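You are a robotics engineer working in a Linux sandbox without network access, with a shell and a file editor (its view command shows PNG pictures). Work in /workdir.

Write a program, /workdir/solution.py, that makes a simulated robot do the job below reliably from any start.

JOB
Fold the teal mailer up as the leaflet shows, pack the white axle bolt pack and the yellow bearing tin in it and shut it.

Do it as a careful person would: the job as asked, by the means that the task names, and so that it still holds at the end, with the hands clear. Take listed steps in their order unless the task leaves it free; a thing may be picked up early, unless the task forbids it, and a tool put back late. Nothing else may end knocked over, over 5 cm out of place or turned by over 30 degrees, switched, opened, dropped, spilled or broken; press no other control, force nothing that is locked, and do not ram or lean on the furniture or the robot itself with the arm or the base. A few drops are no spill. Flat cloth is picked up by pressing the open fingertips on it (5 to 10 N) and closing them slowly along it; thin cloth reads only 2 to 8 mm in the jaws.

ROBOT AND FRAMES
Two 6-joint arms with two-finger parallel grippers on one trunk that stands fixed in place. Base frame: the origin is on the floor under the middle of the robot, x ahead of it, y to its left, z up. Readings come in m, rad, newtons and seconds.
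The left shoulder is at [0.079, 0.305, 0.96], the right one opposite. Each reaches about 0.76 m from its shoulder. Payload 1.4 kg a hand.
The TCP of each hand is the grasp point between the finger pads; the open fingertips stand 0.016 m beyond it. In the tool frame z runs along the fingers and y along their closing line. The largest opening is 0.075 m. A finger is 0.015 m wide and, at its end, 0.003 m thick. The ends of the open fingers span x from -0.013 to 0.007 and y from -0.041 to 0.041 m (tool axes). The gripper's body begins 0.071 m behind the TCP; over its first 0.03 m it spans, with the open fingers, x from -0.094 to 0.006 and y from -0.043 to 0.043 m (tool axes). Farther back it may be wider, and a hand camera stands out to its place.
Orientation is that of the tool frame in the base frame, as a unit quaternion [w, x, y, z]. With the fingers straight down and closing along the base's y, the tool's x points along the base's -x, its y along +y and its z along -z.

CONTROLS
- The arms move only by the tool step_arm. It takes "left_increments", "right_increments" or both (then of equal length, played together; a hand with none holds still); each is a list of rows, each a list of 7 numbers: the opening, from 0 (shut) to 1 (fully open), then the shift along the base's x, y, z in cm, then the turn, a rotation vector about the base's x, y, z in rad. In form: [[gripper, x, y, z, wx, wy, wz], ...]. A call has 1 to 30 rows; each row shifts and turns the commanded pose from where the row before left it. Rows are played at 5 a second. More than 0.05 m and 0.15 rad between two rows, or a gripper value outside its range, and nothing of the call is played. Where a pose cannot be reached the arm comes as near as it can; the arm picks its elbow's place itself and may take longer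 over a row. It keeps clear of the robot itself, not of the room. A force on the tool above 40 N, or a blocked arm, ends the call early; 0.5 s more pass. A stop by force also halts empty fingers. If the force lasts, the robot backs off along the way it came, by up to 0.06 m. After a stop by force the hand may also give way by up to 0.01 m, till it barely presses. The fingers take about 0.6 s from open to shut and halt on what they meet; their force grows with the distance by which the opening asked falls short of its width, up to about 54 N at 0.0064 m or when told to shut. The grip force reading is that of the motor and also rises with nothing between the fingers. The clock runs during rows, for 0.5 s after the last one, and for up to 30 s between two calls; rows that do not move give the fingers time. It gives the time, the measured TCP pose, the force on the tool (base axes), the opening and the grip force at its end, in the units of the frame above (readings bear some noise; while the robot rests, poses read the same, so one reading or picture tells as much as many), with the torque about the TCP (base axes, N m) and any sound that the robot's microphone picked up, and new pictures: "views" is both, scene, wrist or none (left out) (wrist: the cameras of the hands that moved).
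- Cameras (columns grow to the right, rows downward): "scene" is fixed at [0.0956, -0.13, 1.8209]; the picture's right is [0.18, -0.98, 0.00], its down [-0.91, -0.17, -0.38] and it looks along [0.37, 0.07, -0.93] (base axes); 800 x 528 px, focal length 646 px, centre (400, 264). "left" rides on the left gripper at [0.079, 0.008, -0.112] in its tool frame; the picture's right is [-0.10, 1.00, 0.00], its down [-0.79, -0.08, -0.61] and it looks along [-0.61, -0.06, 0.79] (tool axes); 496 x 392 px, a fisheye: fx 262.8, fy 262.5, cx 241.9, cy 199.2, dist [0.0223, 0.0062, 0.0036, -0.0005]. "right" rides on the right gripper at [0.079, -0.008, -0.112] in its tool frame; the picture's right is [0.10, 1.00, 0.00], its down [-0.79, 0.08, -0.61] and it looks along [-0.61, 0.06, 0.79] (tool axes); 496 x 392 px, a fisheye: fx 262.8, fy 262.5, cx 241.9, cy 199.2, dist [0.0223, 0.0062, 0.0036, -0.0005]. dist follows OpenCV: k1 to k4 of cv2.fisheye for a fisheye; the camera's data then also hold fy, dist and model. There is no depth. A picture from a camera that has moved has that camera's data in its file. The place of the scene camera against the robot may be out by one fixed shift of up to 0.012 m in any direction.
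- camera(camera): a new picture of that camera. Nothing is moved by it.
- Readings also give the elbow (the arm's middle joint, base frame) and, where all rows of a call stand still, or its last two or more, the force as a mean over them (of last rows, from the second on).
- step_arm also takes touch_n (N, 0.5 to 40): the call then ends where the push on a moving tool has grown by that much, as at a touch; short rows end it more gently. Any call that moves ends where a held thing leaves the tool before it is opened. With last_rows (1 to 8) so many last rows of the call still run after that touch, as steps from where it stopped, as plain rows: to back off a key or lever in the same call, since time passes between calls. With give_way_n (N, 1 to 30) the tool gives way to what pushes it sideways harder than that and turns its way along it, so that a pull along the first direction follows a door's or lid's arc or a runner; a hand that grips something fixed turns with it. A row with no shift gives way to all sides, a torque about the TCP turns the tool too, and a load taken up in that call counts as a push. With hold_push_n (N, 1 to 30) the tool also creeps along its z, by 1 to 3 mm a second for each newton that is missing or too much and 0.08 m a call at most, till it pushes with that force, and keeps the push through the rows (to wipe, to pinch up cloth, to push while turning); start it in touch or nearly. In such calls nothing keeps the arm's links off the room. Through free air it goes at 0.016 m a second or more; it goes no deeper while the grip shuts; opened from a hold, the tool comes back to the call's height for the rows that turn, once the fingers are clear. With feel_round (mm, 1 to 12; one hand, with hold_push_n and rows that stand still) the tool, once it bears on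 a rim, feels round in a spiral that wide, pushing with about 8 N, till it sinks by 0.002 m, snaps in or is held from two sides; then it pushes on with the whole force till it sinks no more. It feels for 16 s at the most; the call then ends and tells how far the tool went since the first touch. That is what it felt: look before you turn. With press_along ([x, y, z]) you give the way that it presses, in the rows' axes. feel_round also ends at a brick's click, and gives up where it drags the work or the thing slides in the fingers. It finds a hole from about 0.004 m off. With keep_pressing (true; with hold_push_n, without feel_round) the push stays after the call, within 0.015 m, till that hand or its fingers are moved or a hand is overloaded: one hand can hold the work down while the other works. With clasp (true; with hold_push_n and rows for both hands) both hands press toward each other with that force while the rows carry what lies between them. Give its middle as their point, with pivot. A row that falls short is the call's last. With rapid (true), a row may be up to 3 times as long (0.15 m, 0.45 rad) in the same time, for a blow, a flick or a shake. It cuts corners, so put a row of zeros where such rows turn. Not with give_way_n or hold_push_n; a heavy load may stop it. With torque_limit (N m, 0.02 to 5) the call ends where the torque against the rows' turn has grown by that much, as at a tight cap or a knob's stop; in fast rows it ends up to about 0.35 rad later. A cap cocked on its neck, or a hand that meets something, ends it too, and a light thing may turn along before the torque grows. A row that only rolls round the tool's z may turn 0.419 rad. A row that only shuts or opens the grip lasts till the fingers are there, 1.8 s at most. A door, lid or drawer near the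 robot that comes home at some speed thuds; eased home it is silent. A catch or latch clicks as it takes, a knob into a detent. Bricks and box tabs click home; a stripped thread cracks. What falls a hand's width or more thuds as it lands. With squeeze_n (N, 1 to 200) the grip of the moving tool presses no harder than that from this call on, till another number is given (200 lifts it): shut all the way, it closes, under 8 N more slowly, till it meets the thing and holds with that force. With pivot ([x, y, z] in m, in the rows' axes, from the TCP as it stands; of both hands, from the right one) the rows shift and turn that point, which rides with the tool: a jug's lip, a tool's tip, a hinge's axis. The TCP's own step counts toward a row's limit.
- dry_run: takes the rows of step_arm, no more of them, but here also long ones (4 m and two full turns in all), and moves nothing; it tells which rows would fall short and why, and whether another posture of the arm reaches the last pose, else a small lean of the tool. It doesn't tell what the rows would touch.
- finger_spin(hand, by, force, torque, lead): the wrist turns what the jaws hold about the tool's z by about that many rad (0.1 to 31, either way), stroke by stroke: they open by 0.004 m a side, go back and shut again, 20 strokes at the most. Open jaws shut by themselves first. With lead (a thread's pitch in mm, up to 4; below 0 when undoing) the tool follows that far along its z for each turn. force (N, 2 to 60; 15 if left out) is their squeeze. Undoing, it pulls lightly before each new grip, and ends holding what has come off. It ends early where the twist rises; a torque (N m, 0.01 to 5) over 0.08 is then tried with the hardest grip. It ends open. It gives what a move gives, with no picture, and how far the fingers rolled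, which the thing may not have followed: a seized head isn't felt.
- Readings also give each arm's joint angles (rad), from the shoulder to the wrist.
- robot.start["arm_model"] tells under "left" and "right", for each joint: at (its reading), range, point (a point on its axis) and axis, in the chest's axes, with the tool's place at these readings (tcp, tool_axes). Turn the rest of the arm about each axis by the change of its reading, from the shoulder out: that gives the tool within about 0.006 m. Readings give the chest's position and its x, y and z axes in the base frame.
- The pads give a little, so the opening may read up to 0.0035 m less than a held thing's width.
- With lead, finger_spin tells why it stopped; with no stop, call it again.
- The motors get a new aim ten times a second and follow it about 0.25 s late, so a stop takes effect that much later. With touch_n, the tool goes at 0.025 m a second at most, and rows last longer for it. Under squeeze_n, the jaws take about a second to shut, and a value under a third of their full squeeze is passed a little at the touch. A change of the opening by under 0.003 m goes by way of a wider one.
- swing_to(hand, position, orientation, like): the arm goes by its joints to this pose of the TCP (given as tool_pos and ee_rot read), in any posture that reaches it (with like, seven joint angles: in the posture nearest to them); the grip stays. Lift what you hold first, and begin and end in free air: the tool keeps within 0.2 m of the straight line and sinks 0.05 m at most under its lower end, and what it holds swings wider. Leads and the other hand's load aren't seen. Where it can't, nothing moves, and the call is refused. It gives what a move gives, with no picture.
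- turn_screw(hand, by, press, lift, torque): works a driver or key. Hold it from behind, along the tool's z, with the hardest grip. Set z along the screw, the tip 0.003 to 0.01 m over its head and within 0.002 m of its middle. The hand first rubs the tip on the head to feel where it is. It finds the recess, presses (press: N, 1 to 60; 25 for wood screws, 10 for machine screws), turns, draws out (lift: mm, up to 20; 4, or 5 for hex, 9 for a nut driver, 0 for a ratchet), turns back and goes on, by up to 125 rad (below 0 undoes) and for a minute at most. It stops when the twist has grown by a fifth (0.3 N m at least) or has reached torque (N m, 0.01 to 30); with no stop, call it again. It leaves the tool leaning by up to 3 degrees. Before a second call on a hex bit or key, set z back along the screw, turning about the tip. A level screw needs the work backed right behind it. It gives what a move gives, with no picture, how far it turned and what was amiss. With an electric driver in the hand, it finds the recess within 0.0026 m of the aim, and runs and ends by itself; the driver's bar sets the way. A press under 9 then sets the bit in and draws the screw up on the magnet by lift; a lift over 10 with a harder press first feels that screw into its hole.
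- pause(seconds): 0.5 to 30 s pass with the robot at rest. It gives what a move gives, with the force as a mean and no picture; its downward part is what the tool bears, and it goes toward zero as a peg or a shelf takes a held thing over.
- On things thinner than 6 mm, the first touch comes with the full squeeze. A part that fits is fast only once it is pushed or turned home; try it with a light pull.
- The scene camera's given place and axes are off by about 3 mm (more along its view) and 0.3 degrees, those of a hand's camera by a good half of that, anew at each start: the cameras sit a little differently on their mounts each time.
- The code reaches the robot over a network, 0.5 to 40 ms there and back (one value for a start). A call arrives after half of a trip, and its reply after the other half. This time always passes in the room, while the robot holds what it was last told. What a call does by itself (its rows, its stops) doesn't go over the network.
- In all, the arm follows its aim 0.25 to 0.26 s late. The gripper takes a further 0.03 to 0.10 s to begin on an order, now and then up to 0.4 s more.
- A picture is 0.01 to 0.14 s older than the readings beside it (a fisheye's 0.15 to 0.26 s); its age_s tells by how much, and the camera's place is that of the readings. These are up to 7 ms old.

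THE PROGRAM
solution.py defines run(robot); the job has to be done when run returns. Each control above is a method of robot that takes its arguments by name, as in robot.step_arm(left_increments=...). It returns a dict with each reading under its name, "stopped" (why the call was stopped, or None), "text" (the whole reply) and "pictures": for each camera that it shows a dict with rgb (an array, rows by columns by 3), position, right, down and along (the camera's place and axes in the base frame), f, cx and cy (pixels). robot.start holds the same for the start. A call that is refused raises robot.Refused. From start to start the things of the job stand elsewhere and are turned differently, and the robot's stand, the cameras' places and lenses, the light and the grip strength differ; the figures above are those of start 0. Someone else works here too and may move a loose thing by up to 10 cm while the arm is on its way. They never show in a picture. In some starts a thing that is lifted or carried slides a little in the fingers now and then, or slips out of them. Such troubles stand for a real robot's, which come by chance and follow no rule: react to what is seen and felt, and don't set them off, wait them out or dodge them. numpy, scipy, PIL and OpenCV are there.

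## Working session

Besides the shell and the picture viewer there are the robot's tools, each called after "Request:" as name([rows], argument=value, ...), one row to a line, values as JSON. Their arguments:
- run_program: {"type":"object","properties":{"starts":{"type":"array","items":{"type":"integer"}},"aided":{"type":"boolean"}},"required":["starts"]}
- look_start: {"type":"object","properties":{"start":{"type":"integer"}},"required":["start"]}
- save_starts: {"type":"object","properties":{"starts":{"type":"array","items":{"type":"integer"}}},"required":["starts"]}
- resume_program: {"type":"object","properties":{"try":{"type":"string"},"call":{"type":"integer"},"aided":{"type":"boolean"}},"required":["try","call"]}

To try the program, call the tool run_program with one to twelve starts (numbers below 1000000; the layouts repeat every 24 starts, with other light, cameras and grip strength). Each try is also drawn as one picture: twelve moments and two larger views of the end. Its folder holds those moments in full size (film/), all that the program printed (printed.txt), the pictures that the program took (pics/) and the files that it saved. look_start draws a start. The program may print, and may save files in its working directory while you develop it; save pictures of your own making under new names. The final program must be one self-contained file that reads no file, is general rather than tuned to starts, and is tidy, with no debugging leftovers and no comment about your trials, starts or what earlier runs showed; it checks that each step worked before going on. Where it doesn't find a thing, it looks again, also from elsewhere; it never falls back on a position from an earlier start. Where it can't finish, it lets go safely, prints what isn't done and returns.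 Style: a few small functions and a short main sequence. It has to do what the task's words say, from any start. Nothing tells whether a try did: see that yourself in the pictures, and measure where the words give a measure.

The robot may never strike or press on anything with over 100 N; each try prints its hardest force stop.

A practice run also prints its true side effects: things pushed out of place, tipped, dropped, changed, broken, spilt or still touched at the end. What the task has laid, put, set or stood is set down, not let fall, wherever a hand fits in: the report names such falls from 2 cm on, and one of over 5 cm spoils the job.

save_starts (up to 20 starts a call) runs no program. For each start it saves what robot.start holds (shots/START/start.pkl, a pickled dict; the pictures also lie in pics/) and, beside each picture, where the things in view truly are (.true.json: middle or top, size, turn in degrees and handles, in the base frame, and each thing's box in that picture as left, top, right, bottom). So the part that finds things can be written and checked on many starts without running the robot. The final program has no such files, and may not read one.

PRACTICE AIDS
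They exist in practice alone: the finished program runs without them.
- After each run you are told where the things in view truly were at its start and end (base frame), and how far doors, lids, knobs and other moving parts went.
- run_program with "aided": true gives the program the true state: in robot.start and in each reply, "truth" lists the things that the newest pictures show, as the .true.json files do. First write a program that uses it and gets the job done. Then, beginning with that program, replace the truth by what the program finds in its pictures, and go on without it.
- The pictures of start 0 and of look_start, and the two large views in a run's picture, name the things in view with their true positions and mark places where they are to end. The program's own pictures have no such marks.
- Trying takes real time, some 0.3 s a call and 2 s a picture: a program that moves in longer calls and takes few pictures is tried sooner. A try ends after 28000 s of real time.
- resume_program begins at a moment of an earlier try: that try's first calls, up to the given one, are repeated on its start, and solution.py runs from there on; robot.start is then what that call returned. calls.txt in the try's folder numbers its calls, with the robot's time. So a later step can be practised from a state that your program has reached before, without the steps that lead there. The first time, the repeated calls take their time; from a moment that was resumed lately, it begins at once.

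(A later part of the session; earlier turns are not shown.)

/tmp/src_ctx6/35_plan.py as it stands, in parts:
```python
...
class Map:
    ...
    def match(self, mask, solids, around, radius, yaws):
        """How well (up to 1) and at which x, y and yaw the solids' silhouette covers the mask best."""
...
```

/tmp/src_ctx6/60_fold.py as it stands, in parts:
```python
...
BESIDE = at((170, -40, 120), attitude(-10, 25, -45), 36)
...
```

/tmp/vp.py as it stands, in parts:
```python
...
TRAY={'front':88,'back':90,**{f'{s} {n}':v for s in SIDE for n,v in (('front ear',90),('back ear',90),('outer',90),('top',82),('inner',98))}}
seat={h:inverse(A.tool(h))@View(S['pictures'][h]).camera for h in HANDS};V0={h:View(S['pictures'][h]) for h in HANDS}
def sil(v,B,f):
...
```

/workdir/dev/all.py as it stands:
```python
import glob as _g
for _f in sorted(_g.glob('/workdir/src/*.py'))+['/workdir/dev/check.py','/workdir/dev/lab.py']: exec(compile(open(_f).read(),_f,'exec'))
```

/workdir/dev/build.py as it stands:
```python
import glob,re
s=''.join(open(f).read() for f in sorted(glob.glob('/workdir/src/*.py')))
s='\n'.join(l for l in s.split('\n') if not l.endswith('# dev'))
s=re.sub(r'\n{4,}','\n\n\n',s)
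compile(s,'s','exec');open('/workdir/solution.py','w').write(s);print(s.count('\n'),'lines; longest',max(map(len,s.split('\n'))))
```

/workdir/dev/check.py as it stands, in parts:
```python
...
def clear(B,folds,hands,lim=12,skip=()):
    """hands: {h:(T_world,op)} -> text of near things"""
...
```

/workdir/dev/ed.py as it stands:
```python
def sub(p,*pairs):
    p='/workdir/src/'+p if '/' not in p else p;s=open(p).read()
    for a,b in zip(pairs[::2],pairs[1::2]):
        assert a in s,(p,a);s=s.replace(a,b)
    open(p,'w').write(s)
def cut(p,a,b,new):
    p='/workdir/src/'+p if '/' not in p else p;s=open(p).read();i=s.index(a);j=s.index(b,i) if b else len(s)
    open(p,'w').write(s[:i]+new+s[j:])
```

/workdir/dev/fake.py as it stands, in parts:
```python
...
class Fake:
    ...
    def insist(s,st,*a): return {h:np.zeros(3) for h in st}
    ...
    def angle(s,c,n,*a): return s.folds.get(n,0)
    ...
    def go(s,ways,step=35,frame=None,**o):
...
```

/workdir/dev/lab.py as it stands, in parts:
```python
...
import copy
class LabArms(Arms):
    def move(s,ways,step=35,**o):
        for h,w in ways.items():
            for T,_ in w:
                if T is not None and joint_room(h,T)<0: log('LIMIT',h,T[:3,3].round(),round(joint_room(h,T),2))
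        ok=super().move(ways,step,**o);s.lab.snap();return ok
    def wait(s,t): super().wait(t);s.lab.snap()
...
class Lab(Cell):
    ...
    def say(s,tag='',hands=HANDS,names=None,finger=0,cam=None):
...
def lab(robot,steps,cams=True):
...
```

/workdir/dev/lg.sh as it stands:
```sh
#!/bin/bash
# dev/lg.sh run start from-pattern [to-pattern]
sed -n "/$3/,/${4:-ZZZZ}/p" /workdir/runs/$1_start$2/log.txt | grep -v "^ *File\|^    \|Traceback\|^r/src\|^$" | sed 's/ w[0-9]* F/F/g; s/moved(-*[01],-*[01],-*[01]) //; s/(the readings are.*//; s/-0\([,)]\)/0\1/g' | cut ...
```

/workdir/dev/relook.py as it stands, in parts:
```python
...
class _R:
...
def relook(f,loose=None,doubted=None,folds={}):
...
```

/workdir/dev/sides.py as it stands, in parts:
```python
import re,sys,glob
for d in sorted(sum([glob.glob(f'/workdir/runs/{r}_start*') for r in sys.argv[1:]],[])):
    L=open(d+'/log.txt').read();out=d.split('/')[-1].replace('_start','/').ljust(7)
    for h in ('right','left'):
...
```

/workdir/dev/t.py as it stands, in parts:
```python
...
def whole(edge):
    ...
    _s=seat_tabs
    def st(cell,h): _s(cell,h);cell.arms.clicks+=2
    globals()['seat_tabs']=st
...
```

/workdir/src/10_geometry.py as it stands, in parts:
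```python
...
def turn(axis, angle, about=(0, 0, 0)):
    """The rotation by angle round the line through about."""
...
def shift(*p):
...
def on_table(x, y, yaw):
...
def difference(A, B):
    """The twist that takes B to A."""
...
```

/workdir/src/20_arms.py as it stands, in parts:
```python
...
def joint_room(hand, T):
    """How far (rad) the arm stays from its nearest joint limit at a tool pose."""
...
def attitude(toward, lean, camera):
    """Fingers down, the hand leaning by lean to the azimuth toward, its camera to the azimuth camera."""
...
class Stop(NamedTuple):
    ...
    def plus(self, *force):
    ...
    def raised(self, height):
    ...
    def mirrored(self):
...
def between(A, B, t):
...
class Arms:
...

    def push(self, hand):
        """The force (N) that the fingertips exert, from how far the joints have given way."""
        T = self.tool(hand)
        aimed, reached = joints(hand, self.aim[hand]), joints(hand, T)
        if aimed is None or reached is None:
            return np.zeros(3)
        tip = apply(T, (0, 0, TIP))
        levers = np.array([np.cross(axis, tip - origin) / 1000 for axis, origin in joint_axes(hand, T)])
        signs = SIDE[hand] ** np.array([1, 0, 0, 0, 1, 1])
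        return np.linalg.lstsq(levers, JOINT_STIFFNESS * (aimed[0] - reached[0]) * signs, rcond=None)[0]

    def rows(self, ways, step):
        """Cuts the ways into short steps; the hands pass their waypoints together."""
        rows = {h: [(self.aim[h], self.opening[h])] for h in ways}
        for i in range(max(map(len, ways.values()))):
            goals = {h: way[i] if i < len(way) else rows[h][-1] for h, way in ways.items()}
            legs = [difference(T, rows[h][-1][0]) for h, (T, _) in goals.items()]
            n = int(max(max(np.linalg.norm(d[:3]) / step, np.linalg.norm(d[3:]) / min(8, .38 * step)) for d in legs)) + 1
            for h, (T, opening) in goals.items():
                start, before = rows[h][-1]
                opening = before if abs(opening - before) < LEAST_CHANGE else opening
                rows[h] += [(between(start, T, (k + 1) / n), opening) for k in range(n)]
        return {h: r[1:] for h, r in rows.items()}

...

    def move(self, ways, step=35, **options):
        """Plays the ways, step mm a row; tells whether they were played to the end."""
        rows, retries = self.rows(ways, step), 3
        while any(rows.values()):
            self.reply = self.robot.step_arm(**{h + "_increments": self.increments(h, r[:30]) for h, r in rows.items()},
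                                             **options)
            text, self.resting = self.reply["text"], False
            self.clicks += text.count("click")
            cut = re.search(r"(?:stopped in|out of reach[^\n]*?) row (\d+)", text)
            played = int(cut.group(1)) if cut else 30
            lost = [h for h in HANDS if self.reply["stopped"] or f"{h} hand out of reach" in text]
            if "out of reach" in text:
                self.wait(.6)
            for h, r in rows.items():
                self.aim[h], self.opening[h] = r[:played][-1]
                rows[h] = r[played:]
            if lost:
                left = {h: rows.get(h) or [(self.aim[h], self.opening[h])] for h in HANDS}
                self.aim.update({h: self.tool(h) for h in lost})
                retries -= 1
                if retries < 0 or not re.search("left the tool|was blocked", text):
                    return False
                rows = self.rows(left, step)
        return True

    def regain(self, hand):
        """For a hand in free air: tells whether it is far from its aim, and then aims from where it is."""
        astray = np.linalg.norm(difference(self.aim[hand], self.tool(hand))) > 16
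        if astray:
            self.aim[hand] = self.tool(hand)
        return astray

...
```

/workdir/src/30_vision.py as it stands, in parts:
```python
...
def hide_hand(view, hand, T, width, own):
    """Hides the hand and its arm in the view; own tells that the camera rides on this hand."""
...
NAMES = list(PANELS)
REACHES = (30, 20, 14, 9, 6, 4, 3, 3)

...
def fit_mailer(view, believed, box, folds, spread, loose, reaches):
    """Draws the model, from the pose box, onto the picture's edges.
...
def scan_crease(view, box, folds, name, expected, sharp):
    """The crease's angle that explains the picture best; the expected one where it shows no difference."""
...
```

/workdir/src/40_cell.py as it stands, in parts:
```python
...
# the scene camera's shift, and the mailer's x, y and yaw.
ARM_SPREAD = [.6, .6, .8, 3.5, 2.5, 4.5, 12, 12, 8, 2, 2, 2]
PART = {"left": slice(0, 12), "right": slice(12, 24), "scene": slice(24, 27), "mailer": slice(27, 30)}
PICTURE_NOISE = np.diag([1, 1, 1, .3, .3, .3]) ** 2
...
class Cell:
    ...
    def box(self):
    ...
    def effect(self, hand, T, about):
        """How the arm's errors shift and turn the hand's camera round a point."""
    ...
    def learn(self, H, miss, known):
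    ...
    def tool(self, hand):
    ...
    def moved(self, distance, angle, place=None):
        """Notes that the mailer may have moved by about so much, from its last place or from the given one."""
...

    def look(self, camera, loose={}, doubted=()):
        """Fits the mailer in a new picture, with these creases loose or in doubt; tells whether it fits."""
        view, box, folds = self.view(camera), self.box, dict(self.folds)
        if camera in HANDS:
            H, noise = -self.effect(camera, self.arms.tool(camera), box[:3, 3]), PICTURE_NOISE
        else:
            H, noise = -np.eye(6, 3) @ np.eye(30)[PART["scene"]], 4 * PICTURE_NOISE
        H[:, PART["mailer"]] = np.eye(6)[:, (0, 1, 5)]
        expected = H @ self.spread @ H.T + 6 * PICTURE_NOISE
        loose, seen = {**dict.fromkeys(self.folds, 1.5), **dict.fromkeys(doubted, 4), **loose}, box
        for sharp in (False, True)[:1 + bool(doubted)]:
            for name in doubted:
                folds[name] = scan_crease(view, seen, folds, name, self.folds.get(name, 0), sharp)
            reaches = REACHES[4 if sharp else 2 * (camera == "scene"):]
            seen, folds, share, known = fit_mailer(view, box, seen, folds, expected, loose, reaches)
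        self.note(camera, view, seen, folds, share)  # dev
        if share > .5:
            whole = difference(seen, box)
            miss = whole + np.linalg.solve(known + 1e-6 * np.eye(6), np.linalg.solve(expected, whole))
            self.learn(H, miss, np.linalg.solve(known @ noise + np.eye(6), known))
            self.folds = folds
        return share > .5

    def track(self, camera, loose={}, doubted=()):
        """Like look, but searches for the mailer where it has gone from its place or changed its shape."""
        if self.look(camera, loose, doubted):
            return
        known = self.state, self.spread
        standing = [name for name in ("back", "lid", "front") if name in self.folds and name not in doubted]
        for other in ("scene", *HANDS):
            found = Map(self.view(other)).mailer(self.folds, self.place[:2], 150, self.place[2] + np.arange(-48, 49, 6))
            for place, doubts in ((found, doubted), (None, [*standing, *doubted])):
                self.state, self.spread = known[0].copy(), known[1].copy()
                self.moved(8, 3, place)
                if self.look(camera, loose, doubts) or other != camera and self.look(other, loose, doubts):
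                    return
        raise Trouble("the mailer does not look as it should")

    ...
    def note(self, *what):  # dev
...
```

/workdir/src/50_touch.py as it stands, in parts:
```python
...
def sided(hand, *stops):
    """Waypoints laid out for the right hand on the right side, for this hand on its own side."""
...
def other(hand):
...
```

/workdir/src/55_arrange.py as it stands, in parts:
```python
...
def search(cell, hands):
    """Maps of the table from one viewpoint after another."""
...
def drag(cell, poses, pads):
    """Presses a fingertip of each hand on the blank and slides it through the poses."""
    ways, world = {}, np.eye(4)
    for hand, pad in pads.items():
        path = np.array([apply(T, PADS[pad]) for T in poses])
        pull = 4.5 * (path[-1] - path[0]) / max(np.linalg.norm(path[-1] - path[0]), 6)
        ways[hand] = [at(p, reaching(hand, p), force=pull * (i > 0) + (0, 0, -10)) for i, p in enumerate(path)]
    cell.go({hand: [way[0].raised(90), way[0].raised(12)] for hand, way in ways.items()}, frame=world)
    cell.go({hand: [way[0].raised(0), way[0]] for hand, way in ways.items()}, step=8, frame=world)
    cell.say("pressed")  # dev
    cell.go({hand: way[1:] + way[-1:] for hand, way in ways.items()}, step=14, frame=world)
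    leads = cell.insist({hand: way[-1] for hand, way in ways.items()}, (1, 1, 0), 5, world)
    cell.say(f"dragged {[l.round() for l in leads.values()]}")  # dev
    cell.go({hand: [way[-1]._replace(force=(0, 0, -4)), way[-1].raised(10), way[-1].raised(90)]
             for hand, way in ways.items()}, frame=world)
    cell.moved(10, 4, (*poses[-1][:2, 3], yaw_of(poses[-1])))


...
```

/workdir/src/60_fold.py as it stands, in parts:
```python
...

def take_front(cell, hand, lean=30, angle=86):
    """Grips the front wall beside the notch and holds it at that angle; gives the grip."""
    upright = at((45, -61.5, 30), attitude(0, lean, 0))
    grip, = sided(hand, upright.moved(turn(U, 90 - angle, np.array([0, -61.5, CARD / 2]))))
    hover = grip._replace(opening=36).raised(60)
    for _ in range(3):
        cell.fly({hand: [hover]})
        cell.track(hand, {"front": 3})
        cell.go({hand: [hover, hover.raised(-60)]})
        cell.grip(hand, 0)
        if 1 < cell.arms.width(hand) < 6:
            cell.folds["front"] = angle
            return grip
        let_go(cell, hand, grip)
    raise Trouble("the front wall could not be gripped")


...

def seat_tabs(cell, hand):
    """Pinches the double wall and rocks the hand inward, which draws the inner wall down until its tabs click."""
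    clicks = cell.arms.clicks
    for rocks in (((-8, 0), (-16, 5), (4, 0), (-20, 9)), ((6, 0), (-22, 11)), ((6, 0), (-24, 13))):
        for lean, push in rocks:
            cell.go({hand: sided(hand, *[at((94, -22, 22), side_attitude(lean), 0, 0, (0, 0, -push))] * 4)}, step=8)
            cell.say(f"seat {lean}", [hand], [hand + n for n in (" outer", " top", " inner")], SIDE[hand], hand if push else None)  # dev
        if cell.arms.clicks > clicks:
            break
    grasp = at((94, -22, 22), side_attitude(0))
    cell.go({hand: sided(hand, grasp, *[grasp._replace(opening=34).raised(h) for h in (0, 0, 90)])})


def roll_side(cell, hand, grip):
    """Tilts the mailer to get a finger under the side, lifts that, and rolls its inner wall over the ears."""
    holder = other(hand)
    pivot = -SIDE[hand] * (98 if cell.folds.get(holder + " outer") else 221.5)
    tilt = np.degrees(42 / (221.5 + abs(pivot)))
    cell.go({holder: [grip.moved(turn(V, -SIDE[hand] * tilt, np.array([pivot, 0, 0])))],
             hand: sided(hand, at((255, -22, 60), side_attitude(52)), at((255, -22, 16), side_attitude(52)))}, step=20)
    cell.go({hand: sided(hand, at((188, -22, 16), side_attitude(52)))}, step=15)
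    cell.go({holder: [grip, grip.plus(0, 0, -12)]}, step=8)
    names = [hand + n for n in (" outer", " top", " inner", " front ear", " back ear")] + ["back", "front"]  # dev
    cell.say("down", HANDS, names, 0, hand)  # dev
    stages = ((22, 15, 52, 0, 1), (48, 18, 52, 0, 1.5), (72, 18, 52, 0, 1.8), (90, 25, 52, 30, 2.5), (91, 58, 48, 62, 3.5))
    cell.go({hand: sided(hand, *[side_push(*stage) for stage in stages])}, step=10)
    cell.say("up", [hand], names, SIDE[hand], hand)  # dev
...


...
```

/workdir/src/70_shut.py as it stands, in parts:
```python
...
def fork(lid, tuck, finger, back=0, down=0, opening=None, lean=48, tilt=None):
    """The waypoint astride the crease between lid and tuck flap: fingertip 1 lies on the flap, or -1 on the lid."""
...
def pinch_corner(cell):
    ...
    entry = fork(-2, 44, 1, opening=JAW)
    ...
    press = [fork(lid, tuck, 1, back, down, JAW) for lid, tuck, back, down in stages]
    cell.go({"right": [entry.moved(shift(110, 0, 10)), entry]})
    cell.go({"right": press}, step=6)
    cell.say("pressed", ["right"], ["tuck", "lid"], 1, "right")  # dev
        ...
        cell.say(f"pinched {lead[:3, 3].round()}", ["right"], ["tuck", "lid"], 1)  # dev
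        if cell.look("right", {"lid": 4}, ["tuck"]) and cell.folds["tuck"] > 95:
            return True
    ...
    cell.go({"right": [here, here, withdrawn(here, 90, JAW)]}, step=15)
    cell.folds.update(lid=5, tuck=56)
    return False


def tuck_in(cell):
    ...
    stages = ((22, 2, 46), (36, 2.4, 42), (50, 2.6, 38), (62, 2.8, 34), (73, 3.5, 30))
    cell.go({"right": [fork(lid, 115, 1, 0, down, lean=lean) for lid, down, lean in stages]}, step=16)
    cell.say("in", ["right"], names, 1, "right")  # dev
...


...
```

```bash
cd /workdir; python3 - <<'E'
exec(open('dev/ed.py').read())
s=open('src/40_cell.py').read()
a=s.index('    def look(self');b=s.index('    def track(self')
new='''    def fit(self, camera, view, expected, loose, doubted):
        """The model drawn onto a view, as fit_mailer gives it, after a scan of each doubted crease."""
        seen, folds = self.box, dict(self.folds)
        loose = {**dict.fromkeys(self.folds, 1.5), **dict.fromkeys(doubted, 4), **loose}
        for sharp in (False, True)[:1 + bool(doubted)]:
            for name in doubted:
                folds[name] = scan_crease(view, seen, folds, name, self.folds.get(name, 0), sharp)
            reaches = REACHES[-4:] if sharp else REACHES[3 * (camera == "scene"):]
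            seen, folds, share, known = fit_mailer(view, self.box, seen, folds, expected, loose, reaches)
        return seen, folds, share, known

    def look(self, camera, loose={}, doubted=()):
        """Fits the mailer in a new picture, with these creases loose or in doubt; tells whether it fits."""
        view = self.view(camera)
        if camera in HANDS:
            H, noise = -self.effect(camera, self.arms.tool(camera), self.box[:3, 3]), PICTURE_NOISE
        else:
            H, noise = -np.eye(6, 3) @ np.eye(30)[PART["scene"]], 4 * PICTURE_NOISE
        H[:, PART["mailer"]] = np.eye(6)[:, (0, 1, 5)]
        expected = H @ self.spread @ H.T + 6 * PICTURE_NOISE
        seen, folds, share, known = self.fit(camera, view, expected, loose, doubted)
        if share < .7:
            wide = 16 * expected + H[:, PART["mailer"]] @ np.diag([20, 20, 6]) ** 2 @ H[:, PART["mailer"]].T
            again = self.fit(camera, view, wide, loose, doubted)
            if again[2] > max(.7, share + .1):
                (seen, folds, share, known), expected = again, wide
                self.moved(10, 3)
        self.note(camera, view, seen, folds, share)  # dev
        if share > .5:
            whole = difference(seen, self.box)
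            miss = whole + np.linalg.solve(known + 1e-6 * np.eye(6), np.linalg.solve(expected, whole))
            self.learn(H, miss, np.linalg.solve(known @ noise + np.eye(6), known))
            self.folds = folds
        return share > .5

'''
open('src/40_cell.py','w').write(s[:a]+new+s[b:])
sub('src/40_cell.py','ARM_SPREAD = [.6, .6, .8, 3.5, 2.5, 4.5, 12, 12, 8, 2, 2, 2]','ARM_SPREAD = [.6, .6, .8, 4, 3, 4.5, 16, 16, 9, 2, 2, 2]')
sub('src/30_vision.py','REACHES = (30, 20, 14, 9, 6, 4, 3, 3)','REACHES = (40, 30, 20, 14, 9, 6, 4, 3, 3)')
E
cat > dev/reg.py <<'E'
# replays the looks that scored under a limit; prints old and new share
exec(open('/workdir/dev/relook.py').read())
import sys,re
lim=float(sys.argv[1]);part=int(sys.argv[2]);k=0
for d in sorted(sum([glob.glob(f'/workdir/runs/{r}_start*') for r in sys.argv[3:]],[])):
    for l in open(d+'/log.txt'):
        m=re.match(r'  look(\d+) . ([\d.]+)',l)
        if m and float(m[2])<lim and os.path.exists(f:=f'{d}/look{int(m[1]):03d}.pkl'):
            k+=1
            if k%2==part: c=relook(f);print(m[2],'->',c.text.replace('_start','/').replace('/look',' '),flush=True)
E
time (python3 dev/reg.py .7 0 056 057 > /tmp/r0 & python3 dev/reg.py .7 1 056 057 > /tmp/r1; wait); cat /tmp/r0 /tmp/r1 | sort -k3,4 | awk '{d=$6-$1} d>0.1||d<-0.05' | cut -c1-110; cat /tmp/r0 /tmp/r1 | wc -l
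```

```text
0.25 -> 056/0 047 s 0.95 box(2,-0,0) 
0.57 -> 056/0 094 r 0.86 box(2,0,0) front:39(38)
0.59 -> 056/1 124 l 0.92 box(-4,-1,-1) front:88(87)
0.62 -> 056/1 144 l 0.73 box(-2,-5,0) back:54(54) front:87(85) lid:0(1)
0.26 -> 056/1 230 l 0.79 box(-2,-2,0) lbe:94(97) back:84(87?)
0.12 -> 056/1 232 l 0.76 box(-2,-0,0) lbe:94(97) back:85(87)
0.69 -> 056/1 234 l 0.79 box(-2,-1,0) back:83(87) lid:4(1?) front:85(86) lbe:95(97)
0.64 -> 056/2 166 r 0.84 box(2,-2,0) front:85(84) back:89(87) rfe:-0(-9) rbe:-16(-15?)
0.28 -> 056/2 229 l 0.70 box(0,-0,-0) lbe:95(94) back:86(86?)
0.16 -> 056/2 231 l 0.80 box(2,1,-0) lbe:92(94) back:84(86?)
0.17 -> 056/2 232 s 0.91 box(2,-0,0) lbe:99(94) back:85(86?)
0.00 -> 056/3 075 r 0.78 box(14,-24,0) 
0.53 -> 056/3 162 l 0.73 box(0,-4,-1) back:54(54) front:87(86) lid:1(1)
0.64 -> 056/3 313 r 0.82 box(3,-1,1) front:88(86)
0.61 -> 056/5 132 l 0.79 box(2,-1,0) back:54(54) front:85(84) lid:0(1)
0.67 -> 056/5 194 r 0.91 box(1,-1,0) front:87(87) back:88(87?)
0.64 -> 056/5 292 r 0.78 box(-1,0,1) front:88(87)
0.34 -> 056/6 110 l 0.91 box(-3,4,-0) front:88(87)
0.50 -> 056/6 132 l 0.77 box(-1,1,-1) back:54(53) front:88(86) lid:0(1)
0.68 -> 056/6 157 r 0.85 box(-1,1,0) front:87(86) back:90(86) rfe:-0(-12) rbe:-16(-13?)
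0.43 -> 056/6 220 l 0.77 box(0,2,-0) lbe:92(94) back:84(86?)
0.17 -> 056/6 222 l 0.77 box(1,3,0) lbe:92(94) back:84(86)
0.58 -> 056/8 153 l 0.77 box(-0,1,-0) back:53(53) front:85(84) lid:0(1)
0.66 -> 056/8 176 r 0.90 box(1,2,1) front:86(85) back:89(86) rfe:0(-1) rbe:-16(-13?)
0.63 -> 056/8 228 l 0.89 box(2,0,0) front:87(87) back:88(86) lfe:0(-1) lbe:-12(-13)
0.44 -> 057/7 136 r 0.71 box(-3,5,0) front:58(44)
0.59 -> 057/7 176 l 0.76 box(4,-0,-0) back:54(54) front:86(84) lid:0(1)
0.64 -> 057/7 198 l 0.75 box(9,2,-1) front:86(85)
0.56 -> 057/7 289 l 0.89 box(3,-3,-0) front:88(87) back:88(90?)
0.61 -> 057/7 348 l 0.79 box(3,-4,1) lw:94(93) lid:-0(-2)
0.60 -> 057/7 376 r 0.82 box(2,-3,-0) rw:106(92) lid:-2(-1)
0.54 -> 057/9 140 l 0.71 box(1,-1,-0) back:54(54) front:86(85) lid:0(1)
0.25 -> 56/14 069 s 0.95 box(-1,1,-1) 
0.64 -> 56/14 199 r 0.87 box(3,-1,1) front:86(85) back:91(87) rfe:-3(-8) rbe:-17(-15?)
0.14 -> 56/15 057 s 0.91 box(-1,1,0) 
0.11 -> 56/15 068 s 0.90 box(1,-1,1) 
0.55 -> 56/15 163 l 0.70 box(2,-3,-0) back:54(54) front:86(85) lid:0(1)
0.69 -> 56/15 186 r 0.88 box(2,-2,0) front:86(86) back:91(87) rfe:-2(-7) rbe:-16(-14?)
0.26 -> 56/15 249 l 0.77 box(2,2,-0) lbe:94(96) back:84(86?)
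0.20 -> 56/15 251 l 0.78 box(2,3,-0) lbe:94(96) back:84(86?)
0.21 -> 56/15 252 s 0.78 box(1,1,1) lbe:87(96) back:85(86?)
0.64 -> 56/15 253 l 0.79 box(2,2,-0) back:87(86?) lid:-2(0?) front:87(87) lbe:97(96)
0.02 -> 56/19 059 s 0.88 box(0,0,-0) 
0.54 -> 56/19 166 l 0.76 box(1,-1,-1) back:54(54) front:87(86) lid:1(1)
0.69 -> 56/19 189 r 0.84 box(1,-1,1) front:86(85) back:88(87) rfe:-0(-10) rbe:-14(-13?)
0.65 -> 56/19 228 r 0.87 box(2,-2,0) front:87(87?) back:88(86?)
0.38 -> 56/19 252 l 0.76 box(1,3,-0) lbe:96(98) back:85(86?)
0.24 -> 56/19 254 l 0.76 box(1,3,-0) lbe:96(98) back:85(86?)
0.25 -> 56/19 255 s 0.83 box(1,2,0) lbe:84(98) back:85(86?)
0.12 -> 57/10 074 s 0.95 box(3,-4,1) 
0.56 -> 57/10 210 l 0.73 box(3,-3,-0) back:54(54) front:87(85) lid:0(1)
0.67 -> 57/11 117 r 0.82 box(3,-8,0) front:84(85)
0.56 -> 57/11 122 l 0.93 box(-0,2,0) front:86(85)
0.56 -> 57/11 142 l 0.70 box(-1,1,-0) back:53(53) front:86(85) lid:-0(1)
0.66 -> 57/11 165 r 0.86 box(-1,0,1) front:85(85) back:88(85) rfe:-2(-7) rbe:-11(-10?)
0.69 -> 57/11 214 l 0.89 box(-1,-1,-0) front:87(86) back:88(86) lfe:1(-7) lbe:-10(-9)
0.60 -> 57/12 115 l 0.92 box(-3,3,0) front:87(86)
0.64 -> 57/12 158 r 0.86 box(0,-1,0) front:87(85) back:90(88) rfe:0(-8) rbe:-19(-18?)
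0.23 -> 57/16 010 l 0.94 box(-9,7,0) 
0.44 -> 57/16 016 l 0.94 box(-2,0,-5) 
0.43 -> 57/16 018 l 0.94 box(-2,0,-5) 
0.10 -> 57/16 023 l 0.95 box(-3,-0,-0) 
0.30 -> 57/16 025 l 0.96 box(-3,-0,-0) 
0.44 -> 57/16 067 l 0.93 box(-3,1,-1) 
0.48 -> 57/16 069 l 0.94 box(-3,0,-1) 
0.09 -> 57/16 074 l 0.91 box(-3,1,-0) 
0.34 -> 57/16 076 l 0.89 box(-3,1,-0) 
0.61 -> 57/16 130 r 0.81 box(3,-12,-0) front:85(87)
0.04 -> 57/16 135 l 0.86 box(-5,3,-1) front:85(87)
0.04 -> 57/16 137 l 0.86 box(-5,4,-1) front:85(87)
0.00 -> 57/16 144 l 0.83 box(-7,1,-1) front:86(91)
0.23 -> 57/16 177 l 0.87 box(0,-0,-1) front:86(86)
0.33 -> 57/16 179 l 0.87 box(0,-0,-1) front:86(86)
0.00 -> 57/16 186 l 0.72 box(-8,9,-1) front:87(91)
0.66 -> 57/17 131 l 0.78 box(-0,-1,-0) back:53(53) front:85(84) lid:0(1)
0.55 -> 57/18 154 l 0.76 box(2,-2,-0) back:54(54) front:87(85) lid:0(1)
0.69 -> 57/18 326 l 0.87 box(-2,-3,1) lw:90(83) lid:1(1)
0.51 -> 57/20 151 l 0.77 box(1,2,-0) back:54(54) front:85(84) lid:0(1)
0.34 -> 57/20 164 r 0.78 box(4,-6,2) front:83(83?) back:91(54?) rfe:-1(-1) rbe:-16(-14)
0.66 -> 57/20 183 r 0.82 box(-4,2,0) rfe:95(98) front:86(85)
0.23 -> 57/21 423 r 0.86 box(-3,2,-1) tuck:118(121) lid:5(4)
0.23 -> 57/21 430 l 0.76 box(-1,-0,-1) front:89(88)
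0.59 -> 57/21 467 s 0.75 box(30,2,3) back:92(90) lid:55(62) front:88(88)
0.58 -> 57/22 128 l 0.73 box(1,-1,-0) back:53(54) front:86(85) lid:0(1)
0.66 -> 57/22 151 r 0.88 box(2,-0,1) front:86(86) back:89(85) rfe:-2(-6) rbe:-17(-15?)
146
real	1m24.478s
user	2m41.568s
sys	0m0.455s
```

```bash
cd /workdir; sed -i '/^def ev/,$d' /tmp/vp.py; cat >> /tmp/vp.py <<'E'
def ev(stop,bench=398):
    B=on_table(bench,40,-116);hand='left'
    T=B@sided(hand,stop)[0].pose;g=fork(12,115,1,0,1.5);G=B@g.pose
    if joint_room(hand,T)<.15: return None
    v=V0[hand];v.camera=T@seat[hand];v.hidden[:]=0;hide_hand(v,hand,T,stop.opening,True);hide_hand(v,'right',G,g.opening,False)
    f={**TRAY,'left wing':90,'right wing':90};ok=v.hidden==0
    s={a:sil(v,B,{**f,'tuck':a,'lid':8}) for a in (62,75,90,112)}
    return [int(((s[a]!=s[112])&ok).sum()) for a in (62,75,90)],int((s[112]&ok).sum()),clear(B,{**f,'tuck':112,'lid':15},{hand:(T,stop.opening),'right':(G,g.opening)},25,skip=('floor','tuck','lid')).split('|')[::2],T[:3,3].round()
R=[]
for u,v,w,(tw,le,ca) in itertools.product((70,120,170),(-70,-30,10),(130,170,200),((-90,50,-90),(-70,50,-70),(-45,50,-45),(-45,60,-45),(-20,60,-20),(-90,35,-90))):
    r=ev(at((u,v,w),attitude(tw,le,ca),JAW))
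    if r and '[' not in r[2][0]: R.append((r,u,v,w,tw,le,ca))
for r in sorted(R,key=lambda r:-r[0][0][1])[:14]: print(r[1:],r[0])
E
python3 /tmp/vp.py | cut -c1-200
```

```text
(70, -30, 130, -90, 50, -90) ([2753, 1524, 48], 51073, ['l room 0.58 ', ' hands 65'], array([391., 121., 880.]))
(70, -30, 130, -70, 50, -70) ([2373, 1373, 0], 44408, ['l room 0.62 ', ' hands 77'], array([393., 125., 880.]))
(70, -70, 130, -90, 50, -90) ([2137, 1116, 24], 40247, ['l room 0.44 ', ' hands 94'], array([355., 139., 880.]))
(70, -70, 130, -70, 50, -70) ([1829, 988, 0], 35147, ['l room 0.48 ', ' hands 108'], array([357., 142., 880.]))
(120, -30, 130, -70, 50, -70) ([1235, 698, 11], 35744, ['l room 0.67 ', ' hands 119'], array([415., 170., 880.]))
(120, -70, 130, -70, 50, -70) ([1183, 648, 2], 29011, ['l room 0.53 ', ' hands 141'], array([379., 187., 880.]))
(70, -30, 170, -45, 60, -45) ([969, 535, 4], 30929, ['l room 0.68 ', ' hands 92'], array([397., 129., 918.]))
(70, -30, 130, -90, 35, -90) ([1536, 512, 58], 48779, ['l room 0.89 ', ' hands 59'], array([393., 120., 883.]))
(70, 10, 170, -90, 50, -90) ([2194, 455, 61], 43057, ['l room 0.83 ', ' hands 54'], array([427., 104., 920.]))
(70, -70, 130, -90, 35, -90) ([1335, 438, 0], 36294, ['l room 0.73 ', ' hands 83'], array([358., 138., 883.]))
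(120, -70, 130, -45, 60, -45) ([612, 437, 148], 26593, ['l room 0.57 ', ' hands 159'], array([383., 192., 878.]))
(70, -30, 170, -90, 50, -90) ([1744, 395, 54], 40037, ['l room 0.68 ', ' hands 66'], array([391., 121., 920.]))
(70, 10, 170, -70, 50, -70) ([2074, 393, 3], 40558, ['l room 0.87 ', ' hands 59'], array([429., 107., 920.]))
(70, -30, 170, -70, 50, -70) ([1649, 382, 26], 37208, ['l room 0.72 ', ' hands 75'], array([393., 125., 920.]))
```

```bash
cd /workdir; python3 - <<'E'
exec(open('dev/ed.py').read())
sub('src/70_shut.py','''    cell.go({"right": [entry.moved(shift(110, 0, 10)), entry]})
''','''    watching = at((70, -60, 130), attitude(-80, 50, -80), JAW).mirrored()
    cell.go({"left": [watching], "right": [entry.moved(shift(110, 0, 10)), entry]})
''',
'''if cell.look("right", {"lid": 4}, ["tuck"]) and cell.folds["tuck"] > 95:''','''if cell.look("left", {"lid": 4}, ["tuck"]) and cell.folds["tuck"] > 80:''',
'''    cell.go({"right": [fork(lid, 115, 1, 0, down, lean=lean) for lid, down, lean in stages]}, step=16)''',
'''    lowering = [fork(lid, 115, 1, 0, down, lean=lean) for lid, down, lean in stages]
    cell.go({"left": [BESIDE.mirrored()], "right": lowering}, step=16)''',
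'''    cell.folds.update(lid=5, tuck=56)''','''    cell.folds.update(lid=3, tuck=62)''')
sub('src/60_fold.py','''def take_front(cell, hand, lean=30, angle=86):
    """Grips the front wall beside the notch and holds it at that angle; gives the grip."""
    upright = at((45, -61.5, 30), attitude(0, lean, 0))
    grip, = sided(hand, upright.moved(turn(U, 90 - angle, np.array([0, -61.5, CARD / 2]))))
''','''def outward(grip, angle):
    """A grip on the front wall that has leant it outward by angle."""
    return grip.moved(turn(U, angle, np.array([0, -61.5, CARD / 2])))


def take_front(cell, hand, lean=30, angle=86):
    """Grips the front wall beside the notch and holds it at that angle; gives the grip."""
    grip, = sided(hand, outward(at((45, -61.5, 30), attitude(0, lean, 0)), 90 - angle))
''',
'def seat_tabs(cell, hand):','def seat_tabs(cell, hand, grip):',
'''        if cell.arms.clicks > clicks:
            break
''','''        if cell.arms.clicks > clicks:
            break
        grip = outward(grip, 3)
        cell.go({other(hand): [grip.plus(0, 0, -12)]}, step=5)
''',
'''    roll_side(cell, hand, grip)
    seat_tabs(cell, hand)''','''    grip = outward(grip, max(0, cell.folds["front"] - 88))
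    roll_side(cell, hand, grip)
    seat_tabs(cell, hand, grip)''')
E
sed -i 's/def st(cell,h): _s(cell,h)/def st(cell,h,g): _s(cell,h,g)/' dev/t.py; python3 dev/t.py 220 | grep -E "pinch|tuck_in|shut|step_back|flap|stand" | cut -c1-200; cat runs/05[67]_start*/log.txt | grep "^  |" | sed 's/^  | [0-9]* //; s/row [0-9]*/row N/g; s/[0-9.]* N/N/' | cut -c1-100 | sort | uniq -c | sort -rn; grep -c "" /dev/null; grep "LIMIT" runs/057*/log.txt | cut -c1-90; for s in 7 10 20; do grep -B1 -A1 "out of reach" runs/057_start$s/log.txt | cut -c1-200; done
```

```text
tuck_in:99 (469) [r front 2 @4f+1]
     42 heard: click, click
      6 stopped in rowN (left hand): the held thing left the tool; the commanded pose is now the measured on
      4 right hand out of reach, approached as far as the arm can: rowN (row N: the arm would meet the other
      3 the left forearm leant on something, up to N
      3 stopped in rowN (right hand): the held thing left the tool; the commanded pose is now the measured o
      2 stopped in rowN (left hand): the force on the tool passed its limit at 40 N (the readings are from a
      1 stopped in rowN (right hand): the arm was blocked; the commanded pose is now the measured one
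      1 right hand out of reach, approached as far as the arm can: rowN (row N: the arm would meet the robot
      1 left hand out of reach, approached as far as the arm can: rowN (row N: the arm would meet the other 
0
runs/057_start20/log.txt:LIMIT right [390. -41. 935.] -0.04
#229 t442 seat 4: r[85,-21,28] w9 F[3,0,-4]
  | 230 right hand out of reach, approached as far as the arm can: row 8 (row 8: the arm would meet the other arm; short by 0.005 m and 0.
#232 t446 seat -20: r[82,-23,22] w17 F[-10,1,-13] box(-6,4,1) ro=90 rt=84 ri=97
#66 t97 pressed: l[-109,190,3] w0 F[5,-1,-13] r[124,-86,6] w0 F[5,3,-14]
  | 70 right hand out of reach, approached as far as the arm can: row 1 (row 1: the arm would meet the robot's body; short by 0.005 m and
#71 t107 dragged [array([-11., 16.,  0.]),array([-41.,-14.,  0.])]: l[-132,274,2] w0 F[-4,6,-9] r[-167,-73,5] w0 F[-7,-3,-11]
```

```bash
cd /workdir; for s in 7 17 20; do W=150 dev/lg.sh 057 $s "== fold_back" "== build_side" | grep -E "^#|look.*back" | tail -5; done; W=120 dev/lg.sh 057 10 "== park" "== fold_front" | grep -v "look.* [lr] 0.9"
```

```text
#172 t304 raised: l[-31,13,5]F[2,6,-23] r[84,48,127]F[-1,-6,0] box(-6,7,4) back=103 lid=1 rw=22
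  look176 l 0.59 moved(-5,7,4) box(-1,0,0) back:53(54) front:85(84) lid:0(1)
#183 t340 held: l[-187,-1,8]F[1,1,-19] r[80,-3,40]F[-5,-5,-9] box(-1,0,0) back~54 lid~10 rw=8 lw=1 rbe=-37 front~84
  look188 s 0.88 moved(-3,-3,-1) box(2,3,0) back:89(54?) lid:1(2)
  look189 r 0.85 box(3,2,0) front:87(82?) back:89(54?) rfe:4(-1) rbe:-17(-18)
#127 t216 raised: l[-30,11,1]F[0,3,-20] r[86,41,129]F[-1,-5,-1] box(-8,3,3) back=102 lid=3 rw=21
  look131 l 0.66 moved(-5,5,3) box(-3,-1,0) back:54(53) front:85(84) lid:1(1)
#138 t252 held: l[-189,-9,2]F[0,4,-17] r[81,-8,43]F[-5,-3,-9] box(-3,-2,0) back~53 lid~18 rw=7 lw=1 rbe=-30 front~84
  look143 s 0.92 moved(-1,-5,-1) box(-2,3,0) back:91(53?) lid:1(5)
  look144 r 0.89 moved(-1,2,0) box(-1,1,0) front:87(81?) back:92(53?) rfe:3(-1) rbe:-16(-15)
  look151 l 0.51 moved(-5,5,4) box(-7,2,0) back:52(54) front:85(84) lid:-0(1)
#158 t293 held: l[-191,-7,2]F[0,0,-18] r[78,-6,41]F[-2,-3,-8] box(-7,2,0) back~54 lid=9 rw=9 lw=1 rbe=-29 front~84
  look163 s 0.92 moved(-2,1,-1) box(-5,1,0) back:90(54?) lid:-1(2?)
  look164 r 0.34 FAIL box(-5,1,0) front:83(83?) back:91(54?) rfe:1(-1) rbe:-14(-14)
  look166 r 0.74 moved(-4,5,-1) box(3,-3,1) front:83(83?) back:91(54?) rfe:2(-1) rbe:-15(-14)
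== park white axle bolt pack from call 16 place [ 499. -166.  338.]
#25 t34 at w [ 464. -332.   54.]: r[32,-166,11]F[1,1,-1]
#29 t41 down: r[37,-352,11]F[2,-1,-3]
== park yellow bearing tin from call 37 place [ 499. -166.  338.]
#43 t60 at y [352.  34.  -2.]: l[-205,130,10]F[0,-1,-1]
#55 t76 at y [370. 104.  -2.]: l[-217,202,11]F[0,1,-2]
#59 t84 down: l[-131,545,11]F[1,1,-2]
== lay_straight from call 63 place [ 499. -166.  338.]
  look64 s 0.97 box(-2,-3,0) 
#66 t97 pressed: l[-109,190,3]F[5,-1,-13] r[124,-86,6]F[5,3,-14]
  | 70 right hand out of reach, approached as far as the arm can: row 1 (row 1: the arm would meet the robot's body; sho
#71 t107 dragged [array([-11., 16.,  0.]),array([-41.,-14.,  0.])]: l[-132,274,2]F[-4,6,-9] r[-167,-73,5]F[-7,-3,-11]
  look74 s 0.12 FAIL box(47,-7,8) 
  look76 s 0.95 box(1,-3,1) 
#78 t116 pressed: l[-122,84,2]F[1,-2,-12] r[173,-73,1]F[0,-1,-21]
#82 t124 dragged [array([8.,1.,0.]),array([60.,60., 0.])]: l[-73,235,3]F[-2,1,-12] r[150,-65,3]F[-14,5,-18]
  look85 s 0.94 moved(16,6,7) box(3,-3,1) 
#87 t131 pressed: l[-190,0,2]F[-1,-1,-11] r[208,-78,2]F[1,-3,-20]
#91 t137 dragged [array([8.,6.,0.]),array([60.,60., 0.])]: l[-209,21,2]F[-2,5,-10] r[201,-78,3]F[-13,-4,-18]
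  look94 s 0.93 moved(0,13,5) box(3,-3,0) 
#96 t144 pressed: l[-191,1,2]F[0,-2,-12] r[212,-75,2]F[1,-1,-20]
#100 t150 dragged [array([3.,5.,0.]),array([60.,59., 0.])]: l[-193,2,2]F[-2,4,-10] r[206,-76,3]F[-10,-5,-19]
  look103 s 0.95 moved(0,13,5) box(3,-3,0) 
#105 t156 pressed: l[-192,0,2]F[2,0,-14] r[211,-76,2]F[0,0,-19]
#109 t162 dragged [array([6.,4.,0.]),array([60.,58., 0.])]: l[-193,1,2]F[-1,4,-12] r[205,-77,3]F[-9,-5,-21]
  look112 s 0.94 moved(0,13,5) box(3,-3,0) 
#114 t169 pressed: l[-191,1,2]F[0,-2,-13] r[210,-76,2]F[1,-4,-19]
#118 t175 dragged [array([3.,6.,0.]),array([60.,58., 0.])]: l[-192,2,2]F[-2,4,-12] r[205,-76,3]F[-9,-5,-20]
  look121 s 0.94 moved(0,13,5) box(3,-3,0) 
  look125 r 0.72 box(2,-1,0) 
  look129 r 0.89 box(2,-1,0) 
  look134 s 0.95 box(2,-2,0) 
== fold_front from call 134 place [438. -17. -87.]
```

```bash
cd /workdir; grep -h "out of reach" runs/057_start*/calls.txt | head -3; python3 - <<'E'
exec(open('dev/ed.py').read())
s=open('src/20_arms.py').read()
a=s.index('    def push(self, hand)');b=s.index('    def rows(self')
push=s[a:b]
s=s[:a]+s[b:]
a=s.index('    def move(self, ways');b=s.index('    def regain(')
s=s[:a]+'''    def play(self, rows, **options):
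        """Plays up to 30 of the rows, takes those that were played off the lists and gives the reply's text."""
        increments = {h + "_increments": self.increments(h, r[:30]) for h, r in rows.items()}
        self.reply, self.resting = self.robot.step_arm(**increments, **options), False
        text = self.reply["text"]
        self.clicks += text.count("click")
        cut = re.search(r"(?:stopped in|out of reach[^\\n]*?) row (\\d+)", text)
        played = int(cut.group(1)) if cut else 30
        for h, r in rows.items():
            before, last = ([self.aim[h]] + [T for T, _ in r[:played]])[-2:]
            short = re.search(h + r" hand out of reach[^\\n]*?short by ([\\d.]+) m", text)
            missing = 1000 * float(short.group(1)) / max(np.linalg.norm((last - before)[:3, 3]), 1) if short else 0
            self.aim[h], self.opening[h] = between(last, before, min(missing, 1)), r[:played][-1][1]
            del r[:played]
        return text

    def move(self, ways, step=35, **options):
        """Plays the ways, step mm a row; tells whether they were played to the end."""
        rows, retries = self.rows(ways, step), 3
        while any(rows.values()):
            text = self.play(rows, **options)
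            if self.reply["stopped"]:
                remaining = {h: rows.get(h) or [(self.aim[h], self.opening[h])] for h in HANDS}
                self.aim, retries = {h: self.tool(h) for h in HANDS}, retries - 1
                if retries < 0 or not re.search("left the tool|was blocked", text):
                    return False
                rows = self.rows(remaining, step)
            elif "out of reach" in text:
                return False
        return True

'''+s[b:]
open('src/20_arms.py','w').write(s)
sub('dev/lab.py','class LabArms(Arms):\n','class LabArms(Arms):\n'+push.rstrip()+'\n')
sub('src/55_arrange.py','''    leads = cell.insist({hand: way[-1] for hand, way in ways.items()}, (1, 1, 0), 5, world)
    cell.say(f"dragged {[l.round() for l in leads.values()]}")  # dev
    cell.go({hand: [way[-1]._replace(force=(0, 0, -4)), way[-1].raised(10), way[-1].raised(90)]
             for hand, way in ways.items()}, frame=world)''','''    cell.insist({hand: way[-1] for hand, way in ways.items()}, (1, 1, 0), 5, world)
    cell.say("dragged")  # dev
    cell.fly({hand: [way[-1]._replace(force=(0, 0, -4)), way[-1].raised(10), way[-1].raised(90)]
              for hand, way in ways.items()}, world)''')
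E
grep -rn "out of reach" runs/04*/log.txt runs/05[0-5]*/log.txt | cut -d'|' -f2 | cut -c1-150 | sed 's/[0-9]\+/N/g' | sort | uniq -c; python3 dev/build.py; python3 - <<'E'
import re,ast
s=open('/workdir/solution.py').read()
t=ast.parse(s)
names=[n.name for n in ast.walk(t) if isinstance(n,(ast.FunctionDef,ast.ClassDef))]+[x.id for n in t.body if isinstance(n,ast.Assign) for y in n.targets for x in ast.walk(y) if isinstance(x,ast.Name)]
print([n for n in names if len(re.findall(r'\b'+n+r'\b',s))<2])
for i,l in enumerate(s.split('\n'),1):
    if len(l)>120: print(i,len(l),l.strip()[:60])
E
python3 -m pyflakes solution.py 2>&1 | head
```

```text
      5  N left hand out of reach, approached as far as the arm can: row N (row N: joint N at its end (N is at the shoulder); short by N.N 
      1  N left hand out of reach, approached as far as the arm can: row N (row N: joint N at its end (N is at the shoulder); short by N.N m
      2  N left hand out of reach, approached as far as the arm can: row N (row N: joint N, N at its end (N is at the shoulder); short by N.N
      1  N left hand out of reach, approached as far as the arm can: row N (row N: the arm would meet the other arm; short by N.N m and N.N
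     15  N right hand out of reach, approached as far as the arm can: row N (row N: joint N at its end (N is at the shoulder); short by N.N
      1  N right hand out of reach, approached as far as the arm can: row N (row N: the arm would meet the other arm; short by N.N m and N.
      1  N right hand out of reach, approached as far as the arm can: row N (row N: the arm would meet the robot's body; short by N.N m a
     24  N right hand out of reach, approached as far as the arm can: row N (row N: the arm would meet the robot's body; short by N.N m and
      1  N right hand out of reach, approached as far as the arm can: row N (row N: the arm would meet the robot's body; short by N.N m and 
1568 lines; longest 148
['joint_room', 'run']
263 121 n = int(max(max(np.linalg.norm(d[:3]) / step, np.linalg.norm
747 121 """Leads the hands on by what their fingertips lag along the
1045 130 PADS = [(0, 264, CARD)] + [(s * u, v, CARD) for s in (-1, 1)
1053 122 poses = [shift(start + t * (end - start)) @ turn(W, cell.pla
1324 121 """The waypoint at which the inner finger has turned the inn
1357 123 stages = ((22, 15, 52, 0, 1), (48, 18, 52, 0, 1.5), (72, 18,
1404 126 return at(tip, attitude(0, 58, 0), opening, 1, T[:3, 2] * np
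1415 148 cell.go({hand: sided(hand, *arc[6:3:-1], *[withdrawn(arc[4],
1419 142 cell.go({hand: sided(hand, *[curling(a, 0, 119).eased() for 
1450 129 stages = ((3, 52, -.3, 0), (10, 60, -.4, .8), (16, 70, -.1, 
python3.13: No module named pyflakes
```

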